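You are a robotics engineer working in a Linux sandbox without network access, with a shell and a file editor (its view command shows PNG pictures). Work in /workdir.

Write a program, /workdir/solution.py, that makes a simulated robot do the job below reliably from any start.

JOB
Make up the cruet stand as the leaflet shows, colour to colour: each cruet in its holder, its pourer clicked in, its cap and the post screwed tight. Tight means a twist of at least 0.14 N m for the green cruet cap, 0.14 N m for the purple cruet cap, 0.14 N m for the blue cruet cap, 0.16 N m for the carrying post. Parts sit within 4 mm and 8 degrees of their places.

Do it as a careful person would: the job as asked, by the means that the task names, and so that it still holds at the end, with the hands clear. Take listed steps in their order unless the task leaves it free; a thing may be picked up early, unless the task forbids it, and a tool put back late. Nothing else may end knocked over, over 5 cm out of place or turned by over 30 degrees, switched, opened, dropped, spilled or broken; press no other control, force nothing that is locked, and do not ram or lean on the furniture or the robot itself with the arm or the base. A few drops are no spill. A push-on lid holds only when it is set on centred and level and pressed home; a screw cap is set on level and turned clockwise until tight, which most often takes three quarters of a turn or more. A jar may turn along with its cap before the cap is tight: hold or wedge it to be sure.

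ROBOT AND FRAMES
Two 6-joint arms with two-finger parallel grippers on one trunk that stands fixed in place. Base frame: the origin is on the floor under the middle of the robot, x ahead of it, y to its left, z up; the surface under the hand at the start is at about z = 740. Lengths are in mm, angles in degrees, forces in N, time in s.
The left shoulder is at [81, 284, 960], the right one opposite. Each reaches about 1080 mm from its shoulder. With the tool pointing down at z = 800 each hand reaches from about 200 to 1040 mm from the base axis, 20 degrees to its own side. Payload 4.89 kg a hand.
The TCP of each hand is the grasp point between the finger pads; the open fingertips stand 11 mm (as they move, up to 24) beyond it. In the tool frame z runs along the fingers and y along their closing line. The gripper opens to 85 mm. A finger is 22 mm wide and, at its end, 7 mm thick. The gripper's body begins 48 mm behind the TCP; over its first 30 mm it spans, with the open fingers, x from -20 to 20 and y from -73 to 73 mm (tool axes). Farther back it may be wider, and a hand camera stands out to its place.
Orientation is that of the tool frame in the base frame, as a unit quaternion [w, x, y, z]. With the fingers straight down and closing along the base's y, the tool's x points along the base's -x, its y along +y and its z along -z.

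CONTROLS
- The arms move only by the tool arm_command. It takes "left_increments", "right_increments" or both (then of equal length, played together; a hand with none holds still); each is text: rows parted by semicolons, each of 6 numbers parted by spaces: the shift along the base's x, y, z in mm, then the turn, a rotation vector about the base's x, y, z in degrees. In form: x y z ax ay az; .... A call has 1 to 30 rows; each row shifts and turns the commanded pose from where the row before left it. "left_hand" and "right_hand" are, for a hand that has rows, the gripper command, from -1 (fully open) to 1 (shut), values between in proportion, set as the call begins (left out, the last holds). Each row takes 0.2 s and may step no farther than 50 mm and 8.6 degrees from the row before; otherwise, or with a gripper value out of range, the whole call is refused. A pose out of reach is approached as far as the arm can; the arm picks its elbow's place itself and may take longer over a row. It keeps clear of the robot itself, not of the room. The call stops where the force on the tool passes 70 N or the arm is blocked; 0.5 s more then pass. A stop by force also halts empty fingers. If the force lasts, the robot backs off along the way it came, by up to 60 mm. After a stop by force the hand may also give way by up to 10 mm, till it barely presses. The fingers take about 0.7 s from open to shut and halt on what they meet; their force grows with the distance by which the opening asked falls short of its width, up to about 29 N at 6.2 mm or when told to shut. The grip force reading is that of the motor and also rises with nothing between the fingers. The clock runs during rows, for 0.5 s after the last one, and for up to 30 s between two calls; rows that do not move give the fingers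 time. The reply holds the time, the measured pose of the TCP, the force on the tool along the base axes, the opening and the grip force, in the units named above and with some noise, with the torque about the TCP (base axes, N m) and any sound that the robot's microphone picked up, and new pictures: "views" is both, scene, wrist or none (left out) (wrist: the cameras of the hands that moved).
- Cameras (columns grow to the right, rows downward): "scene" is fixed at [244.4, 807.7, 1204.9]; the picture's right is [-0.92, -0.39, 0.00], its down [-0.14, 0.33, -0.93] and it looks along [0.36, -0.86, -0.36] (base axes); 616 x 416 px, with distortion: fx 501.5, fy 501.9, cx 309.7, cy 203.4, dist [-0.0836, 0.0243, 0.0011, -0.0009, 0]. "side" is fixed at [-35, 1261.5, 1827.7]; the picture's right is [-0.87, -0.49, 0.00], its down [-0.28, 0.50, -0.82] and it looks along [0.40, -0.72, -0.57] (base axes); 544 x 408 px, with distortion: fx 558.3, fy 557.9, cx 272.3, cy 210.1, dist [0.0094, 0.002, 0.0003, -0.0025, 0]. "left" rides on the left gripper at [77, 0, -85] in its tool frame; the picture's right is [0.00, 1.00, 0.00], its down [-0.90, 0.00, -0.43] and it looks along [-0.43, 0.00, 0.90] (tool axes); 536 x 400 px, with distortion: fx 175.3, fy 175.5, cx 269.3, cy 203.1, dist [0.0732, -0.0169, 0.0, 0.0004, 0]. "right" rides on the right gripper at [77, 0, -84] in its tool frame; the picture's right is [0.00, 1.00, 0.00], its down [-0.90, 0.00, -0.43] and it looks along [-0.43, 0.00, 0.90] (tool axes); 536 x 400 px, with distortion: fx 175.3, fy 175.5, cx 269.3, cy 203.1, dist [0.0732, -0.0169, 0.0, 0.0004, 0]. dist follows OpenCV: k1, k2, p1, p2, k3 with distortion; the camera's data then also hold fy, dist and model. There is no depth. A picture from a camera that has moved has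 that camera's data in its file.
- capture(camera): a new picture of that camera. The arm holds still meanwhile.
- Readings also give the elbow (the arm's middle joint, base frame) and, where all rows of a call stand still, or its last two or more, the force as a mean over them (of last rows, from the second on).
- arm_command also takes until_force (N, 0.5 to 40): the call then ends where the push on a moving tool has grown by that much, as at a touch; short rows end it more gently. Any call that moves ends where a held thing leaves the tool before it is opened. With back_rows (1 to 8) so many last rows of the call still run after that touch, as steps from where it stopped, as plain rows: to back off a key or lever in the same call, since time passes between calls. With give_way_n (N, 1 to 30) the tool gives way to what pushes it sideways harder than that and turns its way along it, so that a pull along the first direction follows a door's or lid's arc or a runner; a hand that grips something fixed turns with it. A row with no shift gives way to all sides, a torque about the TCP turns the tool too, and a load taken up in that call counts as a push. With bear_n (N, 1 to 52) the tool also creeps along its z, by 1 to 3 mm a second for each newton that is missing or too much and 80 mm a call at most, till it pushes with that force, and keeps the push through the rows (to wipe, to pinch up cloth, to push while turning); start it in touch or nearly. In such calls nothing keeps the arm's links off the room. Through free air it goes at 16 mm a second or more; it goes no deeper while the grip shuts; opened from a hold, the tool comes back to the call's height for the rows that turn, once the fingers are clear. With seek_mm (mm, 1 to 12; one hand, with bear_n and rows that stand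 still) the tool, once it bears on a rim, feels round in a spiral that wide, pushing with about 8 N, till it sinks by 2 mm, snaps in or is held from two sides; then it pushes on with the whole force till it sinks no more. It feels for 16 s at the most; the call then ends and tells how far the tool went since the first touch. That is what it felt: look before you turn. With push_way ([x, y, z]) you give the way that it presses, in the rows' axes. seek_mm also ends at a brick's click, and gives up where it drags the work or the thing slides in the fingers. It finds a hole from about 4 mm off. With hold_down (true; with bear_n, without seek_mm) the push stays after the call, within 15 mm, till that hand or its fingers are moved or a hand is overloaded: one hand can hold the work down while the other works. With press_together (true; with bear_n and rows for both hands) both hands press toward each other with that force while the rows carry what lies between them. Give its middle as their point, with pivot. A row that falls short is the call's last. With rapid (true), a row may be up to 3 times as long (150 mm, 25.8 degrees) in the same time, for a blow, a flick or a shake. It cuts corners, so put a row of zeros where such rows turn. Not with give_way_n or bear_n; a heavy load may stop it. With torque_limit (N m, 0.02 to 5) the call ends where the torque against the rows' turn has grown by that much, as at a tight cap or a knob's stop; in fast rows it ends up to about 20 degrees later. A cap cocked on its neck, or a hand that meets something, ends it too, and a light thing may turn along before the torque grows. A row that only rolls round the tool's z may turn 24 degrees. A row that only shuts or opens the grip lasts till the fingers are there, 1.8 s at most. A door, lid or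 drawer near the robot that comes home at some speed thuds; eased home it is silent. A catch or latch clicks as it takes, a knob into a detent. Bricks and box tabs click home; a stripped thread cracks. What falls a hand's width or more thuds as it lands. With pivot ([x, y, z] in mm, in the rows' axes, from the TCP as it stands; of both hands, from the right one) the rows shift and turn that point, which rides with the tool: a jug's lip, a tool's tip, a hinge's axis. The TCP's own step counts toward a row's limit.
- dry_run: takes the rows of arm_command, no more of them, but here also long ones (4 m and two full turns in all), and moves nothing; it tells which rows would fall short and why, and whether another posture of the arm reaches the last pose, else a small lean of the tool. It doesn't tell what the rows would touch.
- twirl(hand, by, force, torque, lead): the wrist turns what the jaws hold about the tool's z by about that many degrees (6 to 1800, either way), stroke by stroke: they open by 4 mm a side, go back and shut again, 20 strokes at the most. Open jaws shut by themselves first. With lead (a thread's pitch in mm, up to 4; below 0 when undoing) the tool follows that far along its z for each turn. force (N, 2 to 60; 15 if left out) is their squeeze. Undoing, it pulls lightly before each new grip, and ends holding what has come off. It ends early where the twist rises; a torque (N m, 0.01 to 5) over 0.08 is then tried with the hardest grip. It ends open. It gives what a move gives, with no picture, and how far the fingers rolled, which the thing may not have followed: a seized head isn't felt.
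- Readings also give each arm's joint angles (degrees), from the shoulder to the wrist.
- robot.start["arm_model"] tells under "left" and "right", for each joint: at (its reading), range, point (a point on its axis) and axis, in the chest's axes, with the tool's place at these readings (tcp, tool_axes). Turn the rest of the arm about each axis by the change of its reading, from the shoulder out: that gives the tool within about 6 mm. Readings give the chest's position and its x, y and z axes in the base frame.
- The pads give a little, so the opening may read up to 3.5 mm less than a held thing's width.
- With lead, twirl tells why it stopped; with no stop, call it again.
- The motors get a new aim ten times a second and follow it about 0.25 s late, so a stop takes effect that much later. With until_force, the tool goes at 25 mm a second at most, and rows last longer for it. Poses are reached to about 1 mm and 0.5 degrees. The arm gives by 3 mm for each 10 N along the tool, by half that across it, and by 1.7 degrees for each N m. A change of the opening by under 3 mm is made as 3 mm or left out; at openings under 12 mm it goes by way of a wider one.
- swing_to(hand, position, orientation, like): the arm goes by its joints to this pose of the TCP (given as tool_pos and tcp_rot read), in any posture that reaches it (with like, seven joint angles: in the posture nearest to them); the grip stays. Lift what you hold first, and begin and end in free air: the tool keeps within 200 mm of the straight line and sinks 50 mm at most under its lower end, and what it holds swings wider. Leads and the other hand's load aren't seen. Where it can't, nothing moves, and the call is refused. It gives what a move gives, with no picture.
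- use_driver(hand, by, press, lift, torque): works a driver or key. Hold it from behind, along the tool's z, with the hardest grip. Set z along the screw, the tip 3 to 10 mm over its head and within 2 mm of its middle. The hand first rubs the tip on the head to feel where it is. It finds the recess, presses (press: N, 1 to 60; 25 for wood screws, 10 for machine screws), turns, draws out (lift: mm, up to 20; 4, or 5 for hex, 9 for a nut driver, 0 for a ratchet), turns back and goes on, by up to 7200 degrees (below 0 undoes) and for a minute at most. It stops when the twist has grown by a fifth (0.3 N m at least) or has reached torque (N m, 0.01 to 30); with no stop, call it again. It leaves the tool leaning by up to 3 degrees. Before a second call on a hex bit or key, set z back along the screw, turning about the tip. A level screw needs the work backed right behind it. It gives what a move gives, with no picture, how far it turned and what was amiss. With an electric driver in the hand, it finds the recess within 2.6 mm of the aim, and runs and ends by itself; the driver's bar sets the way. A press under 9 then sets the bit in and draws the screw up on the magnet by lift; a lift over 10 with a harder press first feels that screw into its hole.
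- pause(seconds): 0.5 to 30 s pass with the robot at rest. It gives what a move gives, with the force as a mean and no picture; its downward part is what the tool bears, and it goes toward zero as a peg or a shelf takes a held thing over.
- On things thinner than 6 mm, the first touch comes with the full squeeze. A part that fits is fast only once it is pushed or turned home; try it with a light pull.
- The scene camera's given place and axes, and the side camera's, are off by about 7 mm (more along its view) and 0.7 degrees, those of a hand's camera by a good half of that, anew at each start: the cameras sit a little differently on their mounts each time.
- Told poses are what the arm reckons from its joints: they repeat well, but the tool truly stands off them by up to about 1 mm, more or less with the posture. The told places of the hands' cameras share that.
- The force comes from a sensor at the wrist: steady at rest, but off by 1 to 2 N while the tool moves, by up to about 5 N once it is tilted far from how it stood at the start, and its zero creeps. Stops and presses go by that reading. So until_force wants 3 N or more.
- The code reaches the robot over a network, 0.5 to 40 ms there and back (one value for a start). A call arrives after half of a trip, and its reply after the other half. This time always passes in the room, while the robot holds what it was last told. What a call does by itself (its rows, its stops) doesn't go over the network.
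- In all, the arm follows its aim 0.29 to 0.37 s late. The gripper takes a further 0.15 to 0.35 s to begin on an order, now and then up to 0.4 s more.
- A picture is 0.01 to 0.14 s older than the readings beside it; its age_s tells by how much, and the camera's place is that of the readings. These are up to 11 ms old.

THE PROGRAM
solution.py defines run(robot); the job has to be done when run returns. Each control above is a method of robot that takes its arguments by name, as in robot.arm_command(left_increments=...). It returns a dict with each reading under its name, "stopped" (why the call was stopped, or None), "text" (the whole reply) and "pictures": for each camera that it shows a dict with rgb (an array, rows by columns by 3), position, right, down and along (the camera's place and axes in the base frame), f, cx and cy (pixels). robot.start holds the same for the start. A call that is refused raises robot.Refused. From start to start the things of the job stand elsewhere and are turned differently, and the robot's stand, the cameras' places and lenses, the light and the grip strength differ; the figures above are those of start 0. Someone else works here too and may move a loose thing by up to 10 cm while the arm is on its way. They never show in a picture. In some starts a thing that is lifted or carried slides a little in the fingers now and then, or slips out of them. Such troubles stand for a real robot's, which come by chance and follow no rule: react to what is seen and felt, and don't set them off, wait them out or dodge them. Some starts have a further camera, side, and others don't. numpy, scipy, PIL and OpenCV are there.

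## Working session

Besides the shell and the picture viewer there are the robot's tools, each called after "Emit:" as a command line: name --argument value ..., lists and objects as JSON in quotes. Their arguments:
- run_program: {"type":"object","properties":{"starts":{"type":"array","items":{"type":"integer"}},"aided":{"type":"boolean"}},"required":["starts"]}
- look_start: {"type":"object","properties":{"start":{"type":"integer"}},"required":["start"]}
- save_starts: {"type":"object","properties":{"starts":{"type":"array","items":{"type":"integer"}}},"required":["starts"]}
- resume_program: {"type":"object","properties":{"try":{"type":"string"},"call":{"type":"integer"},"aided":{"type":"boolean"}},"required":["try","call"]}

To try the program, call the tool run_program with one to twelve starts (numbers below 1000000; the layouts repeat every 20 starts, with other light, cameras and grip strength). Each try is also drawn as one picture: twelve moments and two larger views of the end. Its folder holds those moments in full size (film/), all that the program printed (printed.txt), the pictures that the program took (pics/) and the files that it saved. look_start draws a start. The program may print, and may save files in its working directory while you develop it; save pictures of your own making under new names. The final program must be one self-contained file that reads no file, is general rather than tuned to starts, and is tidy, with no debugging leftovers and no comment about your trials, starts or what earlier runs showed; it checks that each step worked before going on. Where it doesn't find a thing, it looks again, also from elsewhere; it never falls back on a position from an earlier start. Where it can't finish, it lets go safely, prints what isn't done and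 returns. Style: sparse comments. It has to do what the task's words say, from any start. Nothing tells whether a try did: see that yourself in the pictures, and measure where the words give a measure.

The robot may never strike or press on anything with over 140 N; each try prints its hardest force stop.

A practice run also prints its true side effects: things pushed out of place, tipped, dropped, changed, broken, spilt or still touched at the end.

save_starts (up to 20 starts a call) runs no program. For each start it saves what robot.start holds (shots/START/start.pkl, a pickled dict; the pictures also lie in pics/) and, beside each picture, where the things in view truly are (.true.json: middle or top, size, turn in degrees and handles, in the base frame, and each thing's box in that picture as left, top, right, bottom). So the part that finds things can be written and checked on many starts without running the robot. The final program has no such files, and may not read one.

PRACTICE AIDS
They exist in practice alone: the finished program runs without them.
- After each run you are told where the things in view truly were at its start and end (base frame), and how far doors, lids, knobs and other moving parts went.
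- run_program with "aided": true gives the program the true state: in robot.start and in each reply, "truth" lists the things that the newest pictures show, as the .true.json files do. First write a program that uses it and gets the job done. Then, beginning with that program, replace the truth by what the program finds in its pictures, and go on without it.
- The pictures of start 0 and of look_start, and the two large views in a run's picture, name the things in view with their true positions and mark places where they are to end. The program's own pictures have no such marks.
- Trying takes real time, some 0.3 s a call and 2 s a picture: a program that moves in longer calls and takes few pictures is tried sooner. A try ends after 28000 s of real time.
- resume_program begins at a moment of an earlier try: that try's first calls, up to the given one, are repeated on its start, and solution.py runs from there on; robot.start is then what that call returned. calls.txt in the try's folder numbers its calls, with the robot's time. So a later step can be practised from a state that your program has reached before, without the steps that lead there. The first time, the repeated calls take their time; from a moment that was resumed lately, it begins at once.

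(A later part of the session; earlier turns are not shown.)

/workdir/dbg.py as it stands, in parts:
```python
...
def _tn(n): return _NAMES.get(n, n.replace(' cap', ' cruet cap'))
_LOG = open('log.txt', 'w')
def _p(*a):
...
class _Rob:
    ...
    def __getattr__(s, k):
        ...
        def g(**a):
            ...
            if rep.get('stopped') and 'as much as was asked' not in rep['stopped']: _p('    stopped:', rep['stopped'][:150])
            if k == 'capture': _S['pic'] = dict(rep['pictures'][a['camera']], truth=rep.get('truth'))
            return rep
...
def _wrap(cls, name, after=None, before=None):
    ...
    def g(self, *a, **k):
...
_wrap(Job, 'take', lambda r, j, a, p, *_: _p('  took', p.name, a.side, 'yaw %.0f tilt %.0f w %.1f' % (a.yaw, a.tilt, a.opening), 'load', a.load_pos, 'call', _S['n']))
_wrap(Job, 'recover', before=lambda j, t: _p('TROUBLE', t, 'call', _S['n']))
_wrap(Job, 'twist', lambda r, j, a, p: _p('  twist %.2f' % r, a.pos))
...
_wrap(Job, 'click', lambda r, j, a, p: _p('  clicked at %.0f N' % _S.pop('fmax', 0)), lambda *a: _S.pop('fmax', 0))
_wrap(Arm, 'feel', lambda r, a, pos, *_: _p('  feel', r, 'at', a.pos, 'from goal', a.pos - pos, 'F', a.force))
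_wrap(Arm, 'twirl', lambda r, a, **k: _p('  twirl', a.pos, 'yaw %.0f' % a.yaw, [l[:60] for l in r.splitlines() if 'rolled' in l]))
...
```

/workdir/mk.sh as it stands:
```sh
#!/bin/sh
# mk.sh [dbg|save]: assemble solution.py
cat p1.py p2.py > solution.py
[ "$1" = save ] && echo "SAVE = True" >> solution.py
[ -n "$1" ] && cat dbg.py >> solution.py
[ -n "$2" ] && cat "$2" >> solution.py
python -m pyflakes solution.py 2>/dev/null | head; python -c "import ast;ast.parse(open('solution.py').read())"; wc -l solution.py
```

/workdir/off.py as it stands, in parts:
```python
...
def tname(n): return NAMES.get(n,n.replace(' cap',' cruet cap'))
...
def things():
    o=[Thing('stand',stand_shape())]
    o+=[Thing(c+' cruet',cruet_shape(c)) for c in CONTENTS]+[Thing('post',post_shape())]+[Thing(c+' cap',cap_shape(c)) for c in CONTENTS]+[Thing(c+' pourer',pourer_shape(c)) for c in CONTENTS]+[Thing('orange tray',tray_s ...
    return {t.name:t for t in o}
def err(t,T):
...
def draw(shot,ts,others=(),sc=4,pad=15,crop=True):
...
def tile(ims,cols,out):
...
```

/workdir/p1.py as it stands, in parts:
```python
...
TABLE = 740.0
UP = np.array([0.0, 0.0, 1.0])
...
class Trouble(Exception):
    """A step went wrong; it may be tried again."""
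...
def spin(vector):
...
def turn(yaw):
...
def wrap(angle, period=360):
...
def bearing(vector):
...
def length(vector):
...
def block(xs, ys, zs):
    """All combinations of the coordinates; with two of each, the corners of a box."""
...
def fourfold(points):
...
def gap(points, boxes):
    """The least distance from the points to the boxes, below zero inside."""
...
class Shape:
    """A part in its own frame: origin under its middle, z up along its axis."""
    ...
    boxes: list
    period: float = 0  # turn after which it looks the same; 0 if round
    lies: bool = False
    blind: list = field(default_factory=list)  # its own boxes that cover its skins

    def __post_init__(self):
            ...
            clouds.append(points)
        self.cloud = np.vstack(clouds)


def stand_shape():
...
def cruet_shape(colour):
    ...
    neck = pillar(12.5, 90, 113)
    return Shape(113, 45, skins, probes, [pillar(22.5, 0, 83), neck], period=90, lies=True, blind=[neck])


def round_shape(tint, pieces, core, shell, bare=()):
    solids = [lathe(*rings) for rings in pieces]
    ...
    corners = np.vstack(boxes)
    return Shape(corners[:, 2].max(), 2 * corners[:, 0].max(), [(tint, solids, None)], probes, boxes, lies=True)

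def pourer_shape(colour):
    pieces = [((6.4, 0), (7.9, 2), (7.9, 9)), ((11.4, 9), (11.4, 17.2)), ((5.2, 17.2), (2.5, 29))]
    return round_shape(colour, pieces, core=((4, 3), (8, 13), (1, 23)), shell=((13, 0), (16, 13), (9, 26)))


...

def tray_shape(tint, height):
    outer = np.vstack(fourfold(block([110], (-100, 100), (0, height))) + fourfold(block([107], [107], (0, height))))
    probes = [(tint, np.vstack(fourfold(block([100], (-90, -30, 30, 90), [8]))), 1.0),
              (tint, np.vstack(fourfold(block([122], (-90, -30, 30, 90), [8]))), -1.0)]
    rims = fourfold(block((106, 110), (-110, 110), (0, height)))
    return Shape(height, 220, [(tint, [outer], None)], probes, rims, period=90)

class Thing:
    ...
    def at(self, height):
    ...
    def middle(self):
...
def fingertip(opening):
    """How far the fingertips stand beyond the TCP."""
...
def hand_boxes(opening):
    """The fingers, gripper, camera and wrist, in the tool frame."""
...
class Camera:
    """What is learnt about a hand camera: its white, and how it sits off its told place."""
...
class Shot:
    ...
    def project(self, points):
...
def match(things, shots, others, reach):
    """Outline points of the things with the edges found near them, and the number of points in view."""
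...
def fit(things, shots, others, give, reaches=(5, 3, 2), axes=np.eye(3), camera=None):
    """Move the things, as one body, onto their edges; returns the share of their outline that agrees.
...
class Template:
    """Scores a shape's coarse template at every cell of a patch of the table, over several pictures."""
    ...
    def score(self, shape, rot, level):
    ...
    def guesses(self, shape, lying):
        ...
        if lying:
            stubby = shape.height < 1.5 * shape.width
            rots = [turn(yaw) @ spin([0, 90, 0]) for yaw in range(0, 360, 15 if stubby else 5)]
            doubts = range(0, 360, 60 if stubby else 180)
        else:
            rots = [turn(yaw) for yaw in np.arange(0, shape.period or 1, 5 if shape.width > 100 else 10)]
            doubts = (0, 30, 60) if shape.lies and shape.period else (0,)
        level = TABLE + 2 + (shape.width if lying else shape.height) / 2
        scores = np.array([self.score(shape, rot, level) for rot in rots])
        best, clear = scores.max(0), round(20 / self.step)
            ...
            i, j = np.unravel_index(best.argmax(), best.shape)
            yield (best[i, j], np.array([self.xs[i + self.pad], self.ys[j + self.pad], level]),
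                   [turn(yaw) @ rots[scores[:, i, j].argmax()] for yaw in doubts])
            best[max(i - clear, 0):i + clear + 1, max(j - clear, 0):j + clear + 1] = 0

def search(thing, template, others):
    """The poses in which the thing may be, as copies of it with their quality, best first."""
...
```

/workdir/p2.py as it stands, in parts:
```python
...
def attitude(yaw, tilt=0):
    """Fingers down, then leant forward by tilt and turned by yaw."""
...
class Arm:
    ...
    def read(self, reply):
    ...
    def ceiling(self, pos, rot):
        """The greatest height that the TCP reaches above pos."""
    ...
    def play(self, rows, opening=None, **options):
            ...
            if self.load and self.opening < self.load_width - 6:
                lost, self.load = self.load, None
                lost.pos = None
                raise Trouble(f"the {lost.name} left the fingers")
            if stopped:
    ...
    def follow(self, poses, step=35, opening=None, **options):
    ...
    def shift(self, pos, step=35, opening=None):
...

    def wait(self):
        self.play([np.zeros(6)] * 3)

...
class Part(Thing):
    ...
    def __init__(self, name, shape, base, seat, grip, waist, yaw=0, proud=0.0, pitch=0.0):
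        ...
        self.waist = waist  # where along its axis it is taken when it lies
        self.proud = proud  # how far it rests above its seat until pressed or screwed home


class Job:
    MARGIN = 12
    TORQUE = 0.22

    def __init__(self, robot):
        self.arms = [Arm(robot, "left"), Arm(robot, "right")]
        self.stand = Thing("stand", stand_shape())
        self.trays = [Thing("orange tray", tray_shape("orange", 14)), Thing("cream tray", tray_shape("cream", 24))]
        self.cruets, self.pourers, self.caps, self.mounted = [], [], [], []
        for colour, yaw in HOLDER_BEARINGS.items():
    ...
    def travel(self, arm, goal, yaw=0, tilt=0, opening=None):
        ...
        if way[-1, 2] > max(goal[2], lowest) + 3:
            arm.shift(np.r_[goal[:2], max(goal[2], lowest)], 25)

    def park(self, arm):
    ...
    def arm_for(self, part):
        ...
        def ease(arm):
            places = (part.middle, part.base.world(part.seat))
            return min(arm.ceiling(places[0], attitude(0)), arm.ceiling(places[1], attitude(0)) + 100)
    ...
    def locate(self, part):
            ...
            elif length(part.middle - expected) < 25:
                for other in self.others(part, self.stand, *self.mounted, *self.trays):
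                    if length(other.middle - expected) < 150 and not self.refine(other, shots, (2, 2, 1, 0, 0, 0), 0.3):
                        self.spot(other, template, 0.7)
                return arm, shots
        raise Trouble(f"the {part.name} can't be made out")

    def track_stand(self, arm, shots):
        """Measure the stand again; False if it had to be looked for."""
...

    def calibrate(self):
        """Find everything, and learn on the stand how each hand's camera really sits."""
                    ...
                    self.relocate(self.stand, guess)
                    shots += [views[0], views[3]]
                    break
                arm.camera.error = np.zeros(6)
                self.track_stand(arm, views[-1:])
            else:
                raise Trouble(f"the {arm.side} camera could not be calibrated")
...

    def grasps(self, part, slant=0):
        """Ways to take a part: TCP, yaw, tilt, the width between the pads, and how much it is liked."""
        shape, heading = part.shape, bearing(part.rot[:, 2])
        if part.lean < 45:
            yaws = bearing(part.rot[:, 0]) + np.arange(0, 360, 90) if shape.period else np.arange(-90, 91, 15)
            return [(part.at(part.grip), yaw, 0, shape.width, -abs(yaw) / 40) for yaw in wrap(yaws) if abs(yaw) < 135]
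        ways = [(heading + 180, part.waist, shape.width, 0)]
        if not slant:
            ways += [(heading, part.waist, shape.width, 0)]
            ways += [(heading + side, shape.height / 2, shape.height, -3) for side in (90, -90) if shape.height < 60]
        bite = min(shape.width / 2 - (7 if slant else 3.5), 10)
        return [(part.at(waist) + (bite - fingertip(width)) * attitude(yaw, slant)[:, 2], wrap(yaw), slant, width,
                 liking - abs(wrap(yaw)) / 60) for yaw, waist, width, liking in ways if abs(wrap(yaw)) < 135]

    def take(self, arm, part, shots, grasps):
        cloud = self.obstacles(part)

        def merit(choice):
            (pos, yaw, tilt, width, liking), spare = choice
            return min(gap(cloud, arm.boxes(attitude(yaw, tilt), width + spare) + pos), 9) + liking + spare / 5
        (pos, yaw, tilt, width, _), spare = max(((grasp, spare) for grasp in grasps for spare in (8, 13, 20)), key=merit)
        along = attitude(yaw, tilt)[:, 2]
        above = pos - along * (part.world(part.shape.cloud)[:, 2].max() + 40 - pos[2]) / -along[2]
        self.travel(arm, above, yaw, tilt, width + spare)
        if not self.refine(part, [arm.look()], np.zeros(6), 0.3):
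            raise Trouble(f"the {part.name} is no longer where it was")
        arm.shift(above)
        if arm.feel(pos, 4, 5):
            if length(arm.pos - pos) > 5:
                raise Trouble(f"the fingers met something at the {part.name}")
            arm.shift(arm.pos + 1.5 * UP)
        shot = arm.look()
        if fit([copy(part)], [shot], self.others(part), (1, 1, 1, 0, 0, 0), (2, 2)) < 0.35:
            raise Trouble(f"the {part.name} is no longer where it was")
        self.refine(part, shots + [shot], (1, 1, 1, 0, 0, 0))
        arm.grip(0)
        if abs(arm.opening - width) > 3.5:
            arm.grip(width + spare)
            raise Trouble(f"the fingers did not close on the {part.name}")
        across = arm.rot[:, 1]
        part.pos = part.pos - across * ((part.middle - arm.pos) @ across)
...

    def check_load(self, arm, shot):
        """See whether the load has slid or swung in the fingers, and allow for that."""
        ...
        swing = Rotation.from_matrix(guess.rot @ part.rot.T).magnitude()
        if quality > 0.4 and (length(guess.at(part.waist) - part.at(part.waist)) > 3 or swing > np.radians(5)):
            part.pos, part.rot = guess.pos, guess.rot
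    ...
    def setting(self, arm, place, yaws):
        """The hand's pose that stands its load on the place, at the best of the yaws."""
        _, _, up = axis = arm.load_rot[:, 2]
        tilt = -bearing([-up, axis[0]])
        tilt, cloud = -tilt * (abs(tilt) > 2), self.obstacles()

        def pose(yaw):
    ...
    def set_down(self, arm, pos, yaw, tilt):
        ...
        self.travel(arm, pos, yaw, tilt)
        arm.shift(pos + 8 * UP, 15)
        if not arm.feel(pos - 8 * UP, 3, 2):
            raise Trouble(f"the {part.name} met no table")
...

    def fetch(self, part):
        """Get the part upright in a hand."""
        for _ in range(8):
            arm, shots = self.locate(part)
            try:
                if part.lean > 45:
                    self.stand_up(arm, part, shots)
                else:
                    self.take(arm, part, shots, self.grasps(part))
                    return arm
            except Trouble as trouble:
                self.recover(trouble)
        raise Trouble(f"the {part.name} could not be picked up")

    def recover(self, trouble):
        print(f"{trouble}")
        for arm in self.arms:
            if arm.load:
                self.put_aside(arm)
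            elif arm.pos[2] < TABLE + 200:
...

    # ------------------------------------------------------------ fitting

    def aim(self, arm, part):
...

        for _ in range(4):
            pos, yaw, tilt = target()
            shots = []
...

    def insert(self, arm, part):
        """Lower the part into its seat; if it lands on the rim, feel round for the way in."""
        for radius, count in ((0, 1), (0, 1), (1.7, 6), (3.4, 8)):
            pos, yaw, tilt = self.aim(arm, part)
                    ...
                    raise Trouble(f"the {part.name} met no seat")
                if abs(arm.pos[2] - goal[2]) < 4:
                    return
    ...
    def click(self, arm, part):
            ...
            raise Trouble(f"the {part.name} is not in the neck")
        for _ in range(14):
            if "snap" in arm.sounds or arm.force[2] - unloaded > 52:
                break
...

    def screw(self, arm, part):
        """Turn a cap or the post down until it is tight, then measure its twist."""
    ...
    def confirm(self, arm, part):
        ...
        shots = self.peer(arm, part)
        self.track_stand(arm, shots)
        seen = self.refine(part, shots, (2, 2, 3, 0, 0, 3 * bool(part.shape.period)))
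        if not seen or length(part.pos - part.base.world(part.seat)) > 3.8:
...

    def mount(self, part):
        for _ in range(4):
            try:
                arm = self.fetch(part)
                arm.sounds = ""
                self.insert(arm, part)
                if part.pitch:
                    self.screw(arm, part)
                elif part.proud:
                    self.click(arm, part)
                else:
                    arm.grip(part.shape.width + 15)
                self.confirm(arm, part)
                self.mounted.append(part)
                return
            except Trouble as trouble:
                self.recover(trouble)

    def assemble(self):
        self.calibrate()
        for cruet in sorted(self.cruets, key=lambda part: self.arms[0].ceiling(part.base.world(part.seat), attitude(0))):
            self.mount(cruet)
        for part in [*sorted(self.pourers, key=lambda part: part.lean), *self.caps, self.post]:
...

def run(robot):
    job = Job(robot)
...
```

View /workdir/v/a.png

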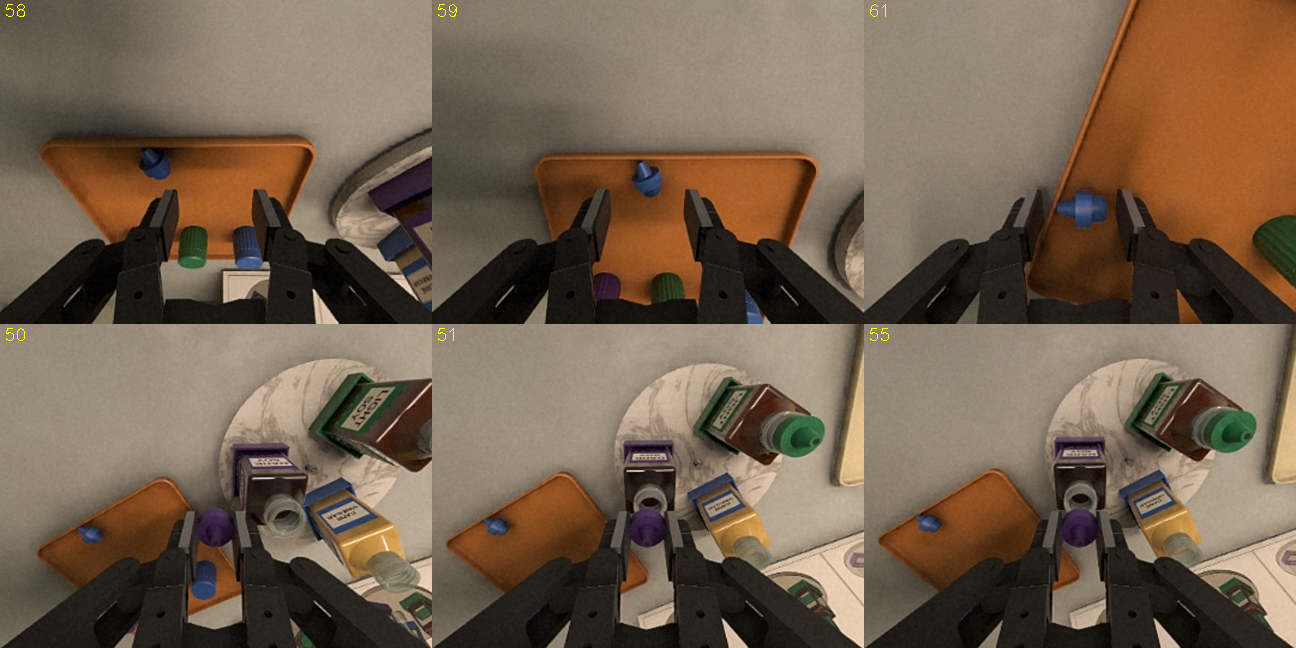

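```bash
cd /workdir && cat > off2.py <<'E'
from off import *
from copy import copy
def sshot(run,n):
    d=pickle.load(open(f'runs/{run}/s{n:03d}.pkl','rb')); d['rgb']=cv2.imdecode(d['rgb'],1)
    cam=Camera.__new__(Camera); cam.white,cam.error=d['cam']
    p,R,w=d['hand']; W=world(d)
    s=Shot(d,cam,[b@np.array(R).T+p for b in hand_boxes(w)[:-1]],W[d['load']] if d['load'] else None); s.d=d; s.n=n; s.T={t['name']:t for t in d.get('truth') or []}; return s
_TH=things()
def world(d):
    W={k:copy(v) for k,v in _TH.items()}
    for k,(p,r) in d['world'].items(): W[k].pos,W[k].rot=p,r
    return W
E
cat > t8.py <<'E'
from off2 import *
ims=[]
for run,ns,name in (('010_start61',(58,59),'orange tray'),('010_start61',(34,35),'orange tray'),('010_start61',(46,47),'orange tray'),('010_start60',(54,55),'orange tray'),('010_start60',(34,35),'orange tray'),('010_start60',(13,14),'cream tray'),('010_start60',(27,28),'cream tray'),('010_start61',(13,14),'cream tray')):
    S=[sshot(run,n) for n in ns]; W=world(S[-1].d); t=W[name]; T={**S[0].T,**S[1].T}
    oth=[x for x in W.values() if x is not t and x.pos is not None]
    e0=err(t,T); q=fit([t],S,oth,(3,3,0,0,0,2)); print(run,ns,e0,'->',err(t,T),round(q,2),T[name]['size'])
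    if len(ims)<4 and ns[0] in(58,13): ims+=[draw(s,[t],oth,sc=2) for s in S]
tile(ims,2,'v/a.png')
E
OMP_NUM_THREADS=1 python t8.py
```

```text
010_start61 (58, 59) [ 2.48 -0.46  0.    0.44] -> [-0.64 -2.38  0.    0.62] 0.53 [220.0, 220.0, 14.0]
010_start61 (34, 35) [ 2.48 -0.46  0.    0.44] -> [0.62 2.22 0.   0.02] 0.52 [220.0, 220.0, 14.0]
010_start61 (46, 47) [ 2.48 -0.46  0.    0.44] -> [0.01 2.22 0.   0.25] 0.6 [220.0, 220.0, 14.0]
010_start60 (54, 55) [ 3.34 -1.17  0.   -0.1 ] -> [ 2.28  0.27  0.   -0.85] 0.64 [220.0, 220.0, 14.0]
010_start60 (34, 35) [ 3.34 -1.17  0.   -0.1 ] -> [ 1.19 -0.4   0.   -0.45] 0.5 [220.0, 220.0, 14.0]
010_start60 (13, 14) [4.55 8.33 0.   0.07] -> [5.07 4.74 0.   0.16] 0.3 [220.0, 220.0, 24.0]
010_start60 (27, 28) [4.55 8.33 0.   0.07] -> [4.43 3.77 0.   0.27] 0.39 [220.0, 220.0, 24.0]
010_start61 (13, 14) [4.07 7.24 0.   0.53] -> [4.39 0.38 0.   0.14] 0.41 [220.0, 220.0, 24.0]
```

View /workdir/v/a.png

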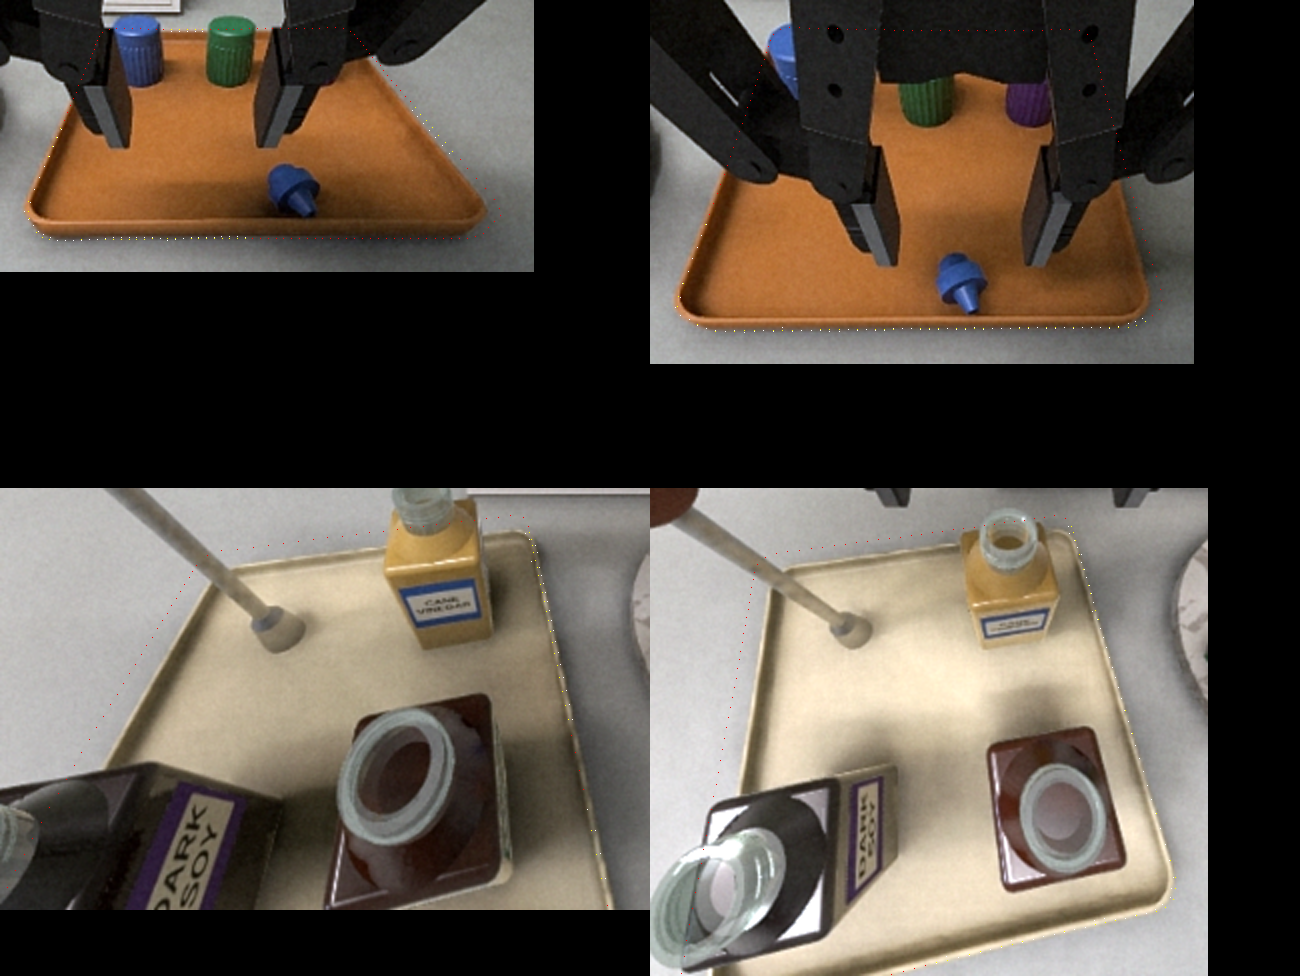

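```bash
cd /workdir && cat > t9.py <<'E'
from off2 import *
from scipy.optimize import least_squares
def shp(tint,top,bot,h):
    outer=np.vstack(fourfold(block([top],(-100,100),[h]))+fourfold(block([top-3],[top-3],[h]))+fourfold(block([bot],(-98,98),[0]))+fourfold(block([bot-3],[bot-3],[0])))
    s=tray_shape(tint,14); s.skins=[(tint,[outer],None)]; return s
for name,sets in (('orange tray',(('010_start61',(3,4,58,59,34,35,46,47,50)),('010_start60',(3,4,54,55,34,35,42,43,57)))),('cream tray',(('010_start60',(1,2,13,14,20,21,27,28,30)),('010_start61',(1,2,13,14,20,21,27,28))))):
    D=[]
    for run,ns in sets:
        S=[sshot(run,n) for n in ns]; late=sshot(run,60)
        for s in S:
            s.camera.error=sshot(run,35 if s.d['side']=='right' else 27).camera.error
            W=world(s.d); t=W[name]; r=s.T.get(name)
            if r is None: continue
            t.pos=np.r_[r['centre'][:2],740.]; t.rot=turn(r['yaw']); D.append((s,t,[x for x in W.values() if x is not t and x.pos is not None]))
    res=[]
    for top in (108,109,110):
      for bot in (105,107,109):
        for h in (10,12,14,17):
            sh=shp(name.split()[0],top,bot,h); a=b=0
            for s,t,o in D:
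                t.shape=sh; M,n=match([t],[s],o,3); b+=n
                for _,p,nn,tg in M: a+=np.exp(-((s.project(p)*nn).sum(1)-tg)**2/1.5).sum()
            res.append((round(a/b,3),top,bot,h))
    print(name,sorted(res)[::-1][:6])
E
OMP_NUM_THREADS=1 timeout 500 python t9.py
```

```text
orange tray [(np.float64(0.611), 109, 109, 12), (np.float64(0.579), 108, 109, 14), (np.float64(0.569), 108, 109, 12), (np.float64(0.546), 110, 109, 10), (np.float64(0.538), 110, 109, 12), (np.float64(0.518), 109, 109, 10)]
cream tray [(np.float64(0.615), 109, 105, 12), (np.float64(0.582), 109, 107, 12), (np.float64(0.569), 110, 107, 10), (np.float64(0.565), 110, 105, 10), (np.float64(0.55), 110, 109, 10), (np.float64(0.544), 109, 105, 10)]
```

```bash
cd /workdir && python - <<'E'
import re
p=open('p1.py').read()
p=p.replace('''    lies: bool = False
''','''    leans: tuple = ()  # the leans at which it rests when it has fallen over
''')
p=p.replace("period=90, lies=True, blind=[neck])","period=90, leans=(90,), blind=[neck])")
p=p.replace("def round_shape(tint, pieces, core, shell, bare=()):","def round_shape(tint, pieces, core, shell, bare=(), leans=(90,)):")
p=p.replace("[(tint, solids, None)], probes, boxes, lies=True)","[(tint, solids, None)], probes, boxes, leans=leans)")
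p=p.replace('''    return round_shape(colour, pieces, core=((4, 3), (8, 13), (1, 23)), shell=((13, 0), (16, 13), (9, 26)))
''','''    return round_shape(colour, pieces, core=((4, 3), (8, 13), (1, 23)), shell=((13, 0), (16, 13), (9, 26)),
                       leans=(90, 64))
''')
p=p.replace('''def tray_shape(tint, height):
    outer = np.vstack(fourfold(block([110], (-100, 100), (0, height))) + fourfold(block([107], [107], (0, height))))
''','''def tray_shape(tint):
    outer = np.vstack(fourfold(block([109], (-100, 100), (0, 12))) + fourfold(block([106], [106], (0, 12))))
''')
p=p.replace('''    rims = fourfold(block((106, 110), (-110, 110), (0, height)))
    return Shape(height, 220,''','''    rims = fourfold(block((106, 110), (-110, 110), (0, 14)))
    return Shape(14, 220,''')
p=p.replace('''        self.cloud = np.vstack(clouds)
''','''        self.cloud = np.vstack(clouds)
        self.loose, self.stubby = bool(self.leans), self.height < 1.5 * self.width
''')
p=p.replace('''            stubby = shape.height < 1.5 * shape.width
            rots = [turn(yaw) @ spin([0, 90, 0]) for yaw in range(0, 360, 15 if stubby else 5)]
            doubts = range(0, 360, 60 if stubby else 180)
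        else:
            rots = [turn(yaw) for yaw in np.arange(0, shape.period or 1, 5 if shape.width > 100 else 10)]
            doubts = (0, 30, 60) if shape.lies and shape.period else (0,)
''','''            yaws, leans = range(0, 360, 15 if shape.stubby else 5), shape.leans
            doubts = range(0, 360, 60 if shape.stubby else 180)
        else:
            yaws, leans = np.arange(0, shape.period or 1, 10 if shape.loose else 5), (0,)
            doubts = (0, 30, 60) if shape.loose and shape.period else (0,)
''')
p=p.replace("scores = np.array([self.score(shape, rot, level) for rot in rots])","scores = np.array([self.score(shape, turn(yaw) @ spin([0, leans[0], 0]), level) for yaw in yaws])")
p=p.replace('''            yield (best[i, j], np.array([self.xs[i + self.pad], self.ys[j + self.pad], level]),
                   [turn(yaw) @ rots[scores[:, i, j].argmax()] for yaw in doubts])
''','''            yaw = yaws[scores[:, i, j].argmax()]
            yield (best[i, j], np.array([self.xs[i + self.pad], self.ys[j + self.pad], level]),
                   [turn(yaw + doubt) @ spin([0, lean, 0]) for doubt in doubts for lean in leans])
''')
p=p.replace("shape.lies","shape.loose")
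open('p1.py','w').write(p)
o=open('off.py').read().replace("tray_shape('orange',14)","tray_shape('orange')").replace("tray_shape('cream',24)","tray_shape('cream')"); open('off.py','w').write(o)
E
grep -n "lies\|loose" p1.py
cat > t10.py <<'E'
from off2 import *
for run,ns in (('010_start60',(157,158)),('010_start60',(167,168)),('010_start60',(172,173)),('010_start60',(162,163)),('010_start60',(54,55)),('010_start60',(58,59)),('010_start60',(62,63)),('010_start61',(58,59)),('010_start61',(62,63)),('010_start61',(67,68))):
    S=[sshot(run,n) for n in ns]; W=world(S[-1].d); t=W['blue pourer']; T={**S[0].T,**S[1].T}
    oth=[x for x in W.values() if x is not t and x.pos is not None]
    c=t.middle; t.pos=None
    r=search(t,Template(S,c,(150,150),2.5),oth); print(run,ns,T['blue pourer']['tilt'],[(round(q,2),round(g.lean),round(bearing(g.rot[:,2]))) for q,g in r[:5]],err(r[0][1],T))
E
OMP_NUM_THREADS=1 python t10.py
cat p1.py p2.py > v/sol.py; python - <<'E'
import sys,pickle; sys.path.insert(0,'v'); from sol import *
class R: start=pickle.load(open('shots/0/start.pkl','rb'))
a=Arm(R,'left')
for x in (400,500,600,700,800,850): print(x,[round(a.ceiling(np.array([x,y,0.]),attitude(0))) for y in (300,150,0,-100,-200,-300,-400)])
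E
```

```text
128:        self.loose, self.stubby = bool(self.leans), self.height < 1.5 * self.width
433:            yaws, leans = np.arange(0, shape.period or 1, 10 if shape.loose else 5), (0,)
434:            doubts = (0, 30, 60) if shape.loose and shape.period else (0,)
453:        return weight * fit([guess], shots, others, (6, 6, 4 * shape.loose, 0, 0, swivel), (5, 3, 2)), guess
457:    taken = [box for other in others if other.shape.loose and shape.loose for box in other.boxes]
458:    for lying in (False, True)[:1 + shape.loose]:
463:                guess.pos, guess.rot = middle - rot[:, 2] * shape.height / 2 - 2 * UP * (not shape.loose), rot
010_start60 (157, 158) 64 [(0.86, 64, 91), (0.57, 90, 72), (0.52, 64, -157), (0.5, 0, 0), (0.48, 90, -170)] [ 1.23  0.01 -0.62 84.73]
010_start60 (167, 168) 64 [(0.85, 64, 91), (0.58, 90, 73), (0.51, 0, 0), (0.5, 64, -153), (0.46, 90, 14)] [-0.01  0.49 -0.03 84.58]
010_start60 (172, 173) 65 [(0.88, 64, 111), (0.62, 90, 87), (0.56, 64, -152), (0.54, 90, -155), (0.52, 0, 0)] [ 0.56  0.01 -0.65 75.86]
010_start60 (162, 163) 90 [(0.84, 90, 105), (0.54, 64, 127), (0.53, 64, 167), (0.49, 0, 0), (0.47, 90, 44)] [ 0.09  0.27 -0.24 88.84]
010_start60 (54, 55) 90 [(0.76, 90, -53), (0.64, 64, -168), (0.62, 64, 149), (0.58, 0, 0), (0.55, 90, 147)] [-0.07 -0.1  -0.02  0.77]
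010_start60 (58, 59) 90 [(0.81, 90, -90), (0.55, 64, -112), (0.55, 64, 149), (0.53, 64, -162), (0.53, 0, 0)] [  0.11   0.27  -0.81 -89.9 ]
010_start60 (62, 63) 90 [(0.88, 90, 89), (0.64, 64, 110), (0.54, 64, -145), (0.54, 64, 159), (0.48, 0, 0)] [ 0.09 -0.13  0.18 88.53]
010_start61 (58, 59) 90 [(0.78, 90, -165), (0.66, 64, -176), (0.6, 90, 2), (0.59, 0, 0), (0.58, 64, 116)] [-2.54  0.16 -0.08 85.45]
010_start61 (62, 63) 90 [(0.81, 90, -80), (0.59, 64, 148), (0.59, 64, -100), (0.57, 64, -159), (0.54, 90, 140)] [-1.77 -0.51 -0.53 91.48]
010_start61 (67, 68) 90 [(0.81, 90, -89), (0.6, 64, -108), (0.57, 64, 145), (0.53, 64, -161), (0.51, 0, 0)] [ -2.76  -0.22  -0.6  -89.14]
400 [1514, 1486, 1431, 1375, 1297, 1186, 1007]
500 [1476, 1446, 1385, 1323, 1235, 1106, 838]
600 [1423, 1388, 1320, 1249, 1145, 971, 447]
700 [1350, 1310, 1229, 1141, 998, 515, 294]
800 [1249, 1199, 1092, 957, 507, 312, 166]
850 [1182, 1123, 988, 613, 381, 234, 106]
```

```bash
cd /workdir && python - <<'E'
p=open('p2.py').read()
def rep(a,b):
    global p
    assert p.count(a)==1,(p.count(a),a)
    p=p.replace(a,b)
def between(a,b,new):
    global p
    i=p.index(a); j=p.index(b,i); p=p[:i]+new+p[j:]

rep('''                lost, self.load = self.load, None
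                lost.pos = None
''','''                lost, self.load = self.load, None
                lost.fall()
''')
rep('''    def wait(self):
''','''    def lower(self, pos):
        """Go down gently, in case something has been put in the way."""
        if length(pos - self.aim) > 1 and self.feel(pos, 8, 10):
            raise Trouble(f"the {self.side} hand met something on its way down")

    def wait(self):
''')
rep('''        self.proud = proud  # how far it rests above its seat until pressed or screwed home
''','''        self.proud = proud  # how far it rests above its seat until pressed or screwed home

    @property
    def place(self):
        return self.base.world(self.seat)

    def fall(self):
        """Look for it next on what was under it."""
        self.pos = self.place if length((self.pos - self.place)[:2]) < 8 else np.r_[self.pos[:2], TABLE + 2]
''')
p=p.replace("part.base.world(part.seat)","part.place")
rep('''tray_shape("orange", 14)), Thing("cream tray", tray_shape("cream", 24))]''','''tray_shape("orange")), Thing("cream tray", tray_shape("cream"))]''')
rep('''        self.cruets, self.pourers,''','''        self.stand_seen_by = None
        self.cruets, self.pourers,''')
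rep('''            arm.shift(np.r_[goal[:2], max(goal[2], lowest)], 25)
''','''            arm.lower(np.r_[goal[:2], max(goal[2], lowest)])
''')
rep('''            places = (part.middle, part.place)
            return min(arm.ceiling(places[0], attitude(0)), arm.ceiling(places[1], attitude(0)) + 100)
''','''            reach = min(arm.ceiling(part.middle, attitude(0)), arm.ceiling(part.place, attitude(0)) + 100, TABLE + 340)
            return reach - arm.inward * part.middle[1] / 20
''')
rep('''                for other in self.others(part, self.stand, *self.mounted, *self.trays):
                    if length(other.middle - expected) < 150 and not self.refine(other, shots, (2, 2, 1, 0, 0, 0), 0.3):
                        self.spot(other, template, 0.7)
                return arm, shots
''','''                for other in self.others(part, self.stand, *self.mounted):
                    give = (2, 2, other.shape.loose, 0, 0, bool(other.shape.period))
                    if gap([expected], other.boxes) < 130 and not self.refine(other, shots, give, 0.3):
                        self.spot(other, template, 0.7 if other.shape.loose else 0.45)
                return arm, shots
''')
between("    def track_stand(","    def calibrate(",'''    def measure_stand(self, arm, shots=()):
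        """Measure the stand in the given pictures or, failing that, in new ones."""
        found = shots and self.refine(self.stand, shots, (3, 3, 0, 0, 0, 2))
        for offsets in (((-50, 50), (-30, -50)), ((-130, 60), (-130, -60)), ((-30, 110), (-30, -110))):
            if not found:
                shots = []
                for offset in offsets:
                    self.travel(arm, self.stand.pos + [*offset, 215])
                    shots.append(arm.look())
                found = self.spot(self.stand, Template(shots, self.stand.pos, (150, 150), 3), 0.4)
        if not found:
            raise Trouble("the stand can't be made out")
        self.stand_seen_by = arm

    def stayed(self, thing, shot, slack=4):
        """Whether a picture shows the thing where it is thought to be."""
        guess = copy(thing)
        quality = fit([guess], [shot], self.others(thing), (2, 2, 0, 0, 0, bool(thing.shape.period)), (3, 2))
        return quality > 0.35 and length(guess.pos - thing.pos) < slack

''')
rep('''                    shots += [views[0], views[3]]
''','''                    self.stand_seen_by = arm
                    shots += [views[0], views[3]]
''')
rep("                self.track_stand(arm, views[-1:])\n","                self.measure_stand(arm)\n")
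between("    def grasps(","    def check_load(",'''    def grasps(self, part, slant=0):
        """Ways to take a part: TCP, yaw, tilt, the width between the pads, and how much it is liked."""
        shape, waist = part.shape, part.at(part.waist)
        if part.lean < 45:
            yaws = bearing(part.rot[:, 0]) + np.arange(0, 360, 90) if shape.period else np.arange(-90, 91, 15)
            return [(part.at(part.grip), yaw, 0, shape.width, -abs(yaw) / 40) for yaw in wrap(yaws) if abs(yaw) < 135]
        grasps, bite = [], min(shape.width / 2 - (7 if slant else 3.5), 10)
        for skew in [180] if slant else range(0, 360, 15 if shape.stubby else 180):
            yaw = wrap(bearing(part.rot[:, 2]) + skew)
            sideways, across, along = attitude(yaw, slant).T
            extent = (part.world(shape.cloud) - waist) @ across if skew % 180 else np.array([-1, 1]) * shape.width / 2
            width = np.ptp(extent)
            pos = waist + (extent.min() + width / 2) * across + (bite - fingertip(width)) * along
            liking = -abs(yaw) / 60 - 2 * bool(skew % 180) - 2 * bool(skew % 90)
            grasps += [(pos + slide * sideways, yaw, slant, width, liking - abs(slide) / 4)
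                       for slide in ([0] if slant else [0, -4, 4, -7, 7]) if abs(yaw) < 135]
        return grasps

    def clearest(self, part, grasps):
        """The grasp, and the spare opening, that leave the closing fingers most room."""
        cloud = self.obstacles(part)
        cloud = cloud[np.linalg.norm(cloud - part.middle, axis=1) < 260]

        def merit(choice):
            (pos, yaw, tilt, width, liking), spare = choice
            boxes = hand_boxes(width + spare)
            boxes[0][[0, 1, 4, 5], 1] = -width / 2
            return min(gap((cloud - pos) @ attitude(yaw, tilt), boxes), 7) * 2 + liking + spare / 4
        return max(((grasp, spare) for grasp in grasps for spare in (8, 13, 20)), key=merit)

    def take(self, arm, part, shots, grasps):
        (pos, yaw, tilt, width, _), spare = self.clearest(part, grasps)
        along = attitude(yaw, tilt)[:, 2]
        above = pos + along * (part.world(part.shape.cloud)[:, 2].max() + 40 - pos[2]) / along[2]
        self.travel(arm, above, yaw, tilt, width + spare)
        if not self.stayed(part, arm.look()):
            raise Trouble(f"the {part.name} is no longer where it was")
        arm.lower(above)
        if arm.feel(pos, 4, 5):
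            if length(arm.pos - pos) > 5:
                raise Trouble(f"the fingers met something at the {part.name}")
            arm.shift(arm.pos + 1.5 * UP)
        shot = arm.look()
        if not self.stayed(part, shot):
            raise Trouble(f"the {part.name} is no longer where it was")
        self.refine(part, shots + [shot], (1, 1, 1, 0, 0, 0))
        arm.grip(0)
        if not part.shape.width - 3.5 < arm.opening < width + 3.5:
            arm.grip(width + spare)
            raise Trouble(f"the fingers did not close on the {part.name}")
        across = arm.rot[:, 1]
        part.pos = part.pos - across * ((part.middle - arm.pos) @ across)
        arm.hold(part)
        arm.load_rot = attitude(yaw, tilt).T @ part.rot

''')
rep("> 3 or swing > np.radians(5))","> 2 or swing > np.radians(4))")
rep('''        _, _, up = axis = arm.load_rot[:, 2]
        tilt = -bearing([-up, axis[0]])
        tilt, cloud = -tilt * (abs(tilt) > 2), self.obstacles()
''','''        tilt, cloud = bearing(-arm.load_rot[[2, 0], 2]), self.obstacles()
        if abs(tilt) > self.MOST_TILT:
            raise Trouble(f"the {arm.load.name} hangs askew")
''')
rep("    TORQUE = 0.22\n","    MOST_TILT = 55\n    TORQUE = 0.22\n")
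rep("        arm.shift(pos + 8 * UP, 15)\n","        arm.lower(pos + 8 * UP)\n")
between("    def fetch(","    # ------------------------------------------------------------ fitting",'''    def fetch(self, part):
        """Get the part upright in a hand."""
        for _ in range(5):
            arm, shots = self.locate(part)
            if part.lean < 45:
                self.take(arm, part, shots, self.grasps(part))
                return arm
            self.stand_up(arm, part, shots)
        raise Trouble(f"the {part.name} does not stay upright")

    def free_hands(self):
        """Draw back from whatever the hands were at, and put down what they hold."""
        for arm in self.arms:
            if arm.pos[2] < TABLE + 240:
                arm.follow([(arm.aim - 25 * arm.rot[:, 2] + 5 * UP, arm.yaw, arm.tilt)], 8)
            if arm.load:
                self.put_aside(arm)

''')
between("        for _ in range(4):\n            pos, yaw, tilt = target()","    def insert(",'''        for attempt in range(4):
            if attempt > 1 or self.stand_seen_by is not arm:
                self.measure_stand(arm)
            pos, yaw, tilt = target()
            self.travel(arm, pos, yaw, tilt)
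            shot = arm.look()
            self.check_load(arm, shot)
            better = target()
            if not self.stayed(self.stand, shot):
                self.stand_seen_by = None
            elif length(better[0] - pos) < 6 and np.hypot(better[1] - yaw, better[2] - tilt) < 4:
                return better
        raise Trouble(f"the {part.name} could not be brought over its seat")

''')
rep("((0, 1), (0, 1), (1.7, 6), (3.4, 8))","((0, 1), (2.2, 6), (4.4, 8))")
rep("if abs(arm.pos[2] - goal[2]) < 4:","if abs(arm.pos[2] - goal[2]) < 4.5:")
rep("        self.track_stand(arm, shots)\n        seen","        self.measure_stand(arm, shots)\n        seen")
between("        for _ in range(14):\n            if \"snap\"","    def screw(",'''        for _ in range(15):
            if "snap" in arm.sounds or arm.force[2] - unloaded > 50:
                break
            arm.follow([(arm.aim - 3 * UP, arm.yaw, 0)])
        clicked = "snap" in arm.sounds or arm.force[2] - unloaded > 50
        arm.shift(np.r_[arm.aim[:2], collar[2] + 20], 8)
        if not clicked:
            raise Trouble(f"the {part.name} did not click")

''')
between("    def mount(","    def assemble(",'''    def mount(self, part):
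        for attempt in range(8):
            try:
                if attempt:
                    self.free_hands()
                arm = self.fetch(part)
                arm.sounds = ""
                self.insert(arm, part)
                if part.pitch:
                    self.screw(arm, part)
                elif part.proud:
                    self.click(arm, part)
                else:
                    arm.grip(part.shape.width + 15)
                self.confirm(arm, part)
                self.mounted.append(part)
                return
            except Trouble as trouble:
                report(trouble)
        self.free_hands()

''')
rep('''def run(robot):''','''def report(trouble):
    print(f"Trouble: {trouble}.")


def run(robot):''')
open('p2.py','w').write(p)

d=open('dbg.py').read()
d=d.replace("_wrap(Job, 'recover', before=lambda j, t: _p('TROUBLE', t, 'call', _S['n']))","def report(t): _p('TROUBLE', t, 'call', _S['n']); print(t)")
d=d.replace("            if k == 'capture':","""            if k != 'capture': _pk.dump((s.n, k, a, {x: y for x, y in rep.items() if x not in ('pictures', 'truth', 'text')}, {x.side: (x.aim, x.yaw, x.tilt) for x in _S['job'].arms}), _CALLS); _CALLS.flush()
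            if k == 'capture':""")
d=d.replace("_LOG = open('log.txt', 'w')","_LOG = open('log.txt', 'w'); _CALLS = open('calls.pkl', 'wb')")
d=d.replace("_wrap(Arm, 'feel', lambda r, a, pos, *_: _p(","_wrap(Arm, 'feel', lambda r, a, pos, f, *_: (r or f < 8) and _p(")
open('dbg.py','w').write(d)
E
./mk.sh save
cat > t11.py <<'E'
import sys,pickle,json,glob,time; sys.path.insert(0,'/workdir'); exec(open('p1.py').read()+open('p2.py').read())
np.set_printoptions(precision=1,suppress=True)
class R: start=pickle.load(open('shots/0/start.pkl','rb'))
from off import tname
for s in range(20):
    T={}
    for f in glob.glob(f'shots/{s}/pics/*.true.json'):
        for t in json.load(open(f))['things']: T[t['name']]=t
    j=Job(R)
    for t in [j.trays[0],*j.caps,j.stand]:
        r=T.get(tname(t.name))
        if r: t.pos=np.array(r['centre'])-t.shape.height/2*UP; t.rot=turn(r['yaw'])
    p=j.pourers[0]; r=T['blue pourer']; out=[]
    for off in (0,90,180,270):
        p.rot=turn(r['yaw']+off)@spin([0,90,0]); p.pos=np.array(r['centre'])-14.5*p.rot[:,2]
        t0=time.time(); (pos,yaw,tilt,w,l),sp=j.clearest(p,j.grasps(p)); b=hand_boxes(w+sp); b[0][[0,1,4,5],1]=-w/2
        out.append('sk%4.0f sl%3.0f sp%2d gap%5.1f'%(wrap(yaw-r['yaw']-off),(pos-p.at(p.waist))@attitude(yaw)[:,0],sp,gap((j.obstacles(p)-pos)@attitude(yaw),b)))
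    print(s,' | '.join(out),'%.1fs'%(time.time()-t0))
E
OMP_NUM_THREADS=1 python t11.py
```

```text
1188 solution.py
0 sk-180 sl  0 sp20 gap 13.9 | sk-180 sl  0 sp20 gap  8.2 | sk   0 sl  0 sp20 gap 11.9 | sk   0 sl  0 sp20 gap  9.5 0.1s
1 sk  75 sl -7 sp20 gap  6.8 | sk -15 sl -7 sp20 gap  6.3 | sk-105 sl -7 sp20 gap  7.7 | sk 165 sl -7 sp20 gap  8.8 0.1s
2 sk  60 sl -4 sp20 gap  9.8 | sk -30 sl -4 sp20 gap  9.3 | sk-120 sl -0 sp20 gap  7.1 | sk 150 sl  0 sp20 gap  7.5 0.1s
3 sk 120 sl -7 sp20 gap  7.8 | sk  30 sl -7 sp20 gap  6.1 | sk -60 sl -7 sp20 gap  6.5 | sk  30 sl  7 sp20 gap  8.4 0.1s
4 sk-180 sl  0 sp20 gap115.5 | sk-180 sl  0 sp20 gap 90.1 | sk   0 sl  0 sp20 gap117.9 | sk   0 sl  0 sp20 gap 91.0 0.0s
5 sk-180 sl  4 sp20 gap  8.0 | sk  90 sl  4 sp20 gap  7.1 | sk   0 sl  0 sp20 gap  7.1 | sk -90 sl  4 sp20 gap  7.1 0.1s
6 sk   0 sl -4 sp 8 gap  1.6 | sk-180 sl  0 sp13 gap -0.3 | sk-180 sl -7 sp13 gap  3.1 | sk  90 sl -7 sp 8 gap  1.8 0.1s
7 sk   0 sl  0 sp20 gap 13.3 | sk   0 sl  0 sp20 gap 30.6 | sk-180 sl  0 sp20 gap 11.9 | sk-180 sl  0 sp20 gap 28.0 0.1s
8 sk  90 sl  7 sp20 gap  6.5 | sk   0 sl  7 sp20 gap  8.1 | sk 120 sl -0 sp20 gap  7.8 | sk-180 sl  7 sp13 gap  7.7 0.1s
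9 sk -90 sl -7 sp 8 gap  2.4 | sk-180 sl -7 sp 8 gap  4.1 | sk  90 sl -7 sp 8 gap  2.4 | sk   0 sl -7 sp 8 gap  2.0 0.1s
10 sk  90 sl  0 sp20 gap  7.1 | sk   0 sl  0 sp20 gap  9.6 | sk -90 sl -0 sp20 gap  7.1 | sk-180 sl  0 sp20 gap  7.1 0.1s
11 sk   0 sl  0 sp20 gap 15.8 | sk   0 sl  0 sp20 gap 16.6 | sk-180 sl  0 sp20 gap 15.1 | sk 180 sl  0 sp20 gap 15.7 0.1s
12 sk  90 sl  4 sp20 gap  8.4 | sk   0 sl  4 sp20 gap  9.7 | sk -90 sl  4 sp20 gap  8.4 | sk 180 sl  4 sp20 gap  7.1 0.1s
13 sk-150 sl  4 sp20 gap  7.2 | sk 120 sl  4 sp20 gap  7.7 | sk  30 sl  4 sp20 gap  9.6 | sk -60 sl  4 sp20 gap  9.0 0.1s
14 sk   0 sl  0 sp20 gap 16.1 | sk-180 sl  0 sp20 gap 10.0 | sk-180 sl  0 sp20 gap 14.0 | sk   0 sl  0 sp20 gap 11.8 0.1s
15 sk -90 sl -0 sp20 gap  9.9 | sk-180 sl  0 sp20 gap 12.6 | sk  90 sl  0 sp20 gap  9.9 | sk   0 sl  0 sp20 gap 10.7 0.1s
16 sk-180 sl  0 sp20 gap 51.7 | sk   0 sl  0 sp20 gap 88.4 | sk   0 sl  0 sp20 gap 51.9 | sk-180 sl  0 sp20 gap 86.0 0.1s
17 sk-180 sl  0 sp20 gap 23.2 | sk   0 sl  0 sp20 gap  6.5 | sk   0 sl  0 sp20 gap 25.8 | sk-180 sl  0 sp20 gap  6.5 0.1s
18 sk-180 sl  0 sp20 gap 22.9 | sk-180 sl  0 sp20 gap  9.9 | sk   0 sl  0 sp20 gap 25.5 | sk   0 sl  0 sp20 gap 10.3 0.1s
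19 sk-180 sl  0 sp20 gap 30.6 | sk 180 sl  0 sp20 gap 52.3 | sk   0 sl  0 sp20 gap 30.7 | sk   0 sl  0 sp20 gap 54.4 0.1s
```

```bash
cd /workdir && python - <<'E'
p=open('p2.py').read()
a='''            return min(gap((cloud - pos) @ attitude(yaw, tilt), boxes), 7) * 2 + liking + spare / 4
'''
b='''            room = gap((cloud - pos) @ attitude(yaw, tilt), boxes)
            return 2 * min(room, 4) + min(room, 9) / 3 + liking + spare / 4
'''
assert a in p; p=p.replace(a,b)
p=p.replace("- 2 * bool(skew % 180) - 2 * bool(skew % 90)","- 2 * bool(skew % 180) - 3 * bool(skew % 90)")
open('p2.py','w').write(p)
E
OMP_NUM_THREADS=1 python t11.py | sed -n '2,4p;7p;9,10p;13,14p'; ./mk.sh save
```

```text
1 sk  75 sl -7 sp20 gap  6.8 | sk -15 sl -7 sp20 gap  6.3 | sk-105 sl -7 sp20 gap  7.7 | sk 165 sl -7 sp20 gap  8.8 0.1s
2 sk  60 sl -4 sp20 gap  9.8 | sk -30 sl -4 sp20 gap  9.3 | sk-120 sl -0 sp20 gap  7.1 | sk 150 sl  0 sp20 gap  7.5 0.1s
3 sk 120 sl -7 sp20 gap  7.8 | sk  30 sl -7 sp20 gap  6.1 | sk -60 sl -7 sp20 gap  6.5 | sk  30 sl  7 sp20 gap  8.4 0.1s
6 sk   0 sl -4 sp 8 gap  1.6 | sk-180 sl  0 sp13 gap -0.3 | sk-180 sl -7 sp13 gap  3.1 | sk  90 sl -7 sp 8 gap  1.8 0.1s
8 sk  90 sl  7 sp20 gap  6.5 | sk   0 sl  7 sp20 gap  8.1 | sk -90 sl  7 sp20 gap  6.5 | sk-180 sl  7 sp20 gap  5.6 0.1s
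9 sk -90 sl -7 sp 8 gap  2.4 | sk-180 sl -7 sp 8 gap  4.1 | sk  90 sl -7 sp 8 gap  2.4 | sk   0 sl -7 sp 8 gap  2.0 0.1s
12 sk  90 sl  4 sp20 gap  8.4 | sk   0 sl  4 sp20 gap  9.7 | sk -90 sl  4 sp20 gap  8.4 | sk 180 sl  4 sp20 gap  7.1 0.1s
13 sk-150 sl  4 sp20 gap  7.2 | sk 120 sl  4 sp20 gap  7.7 | sk   0 sl  7 sp13 gap  5.7 | sk -60 sl  4 sp20 gap  9.0 0.1s
1189 solution.py
```

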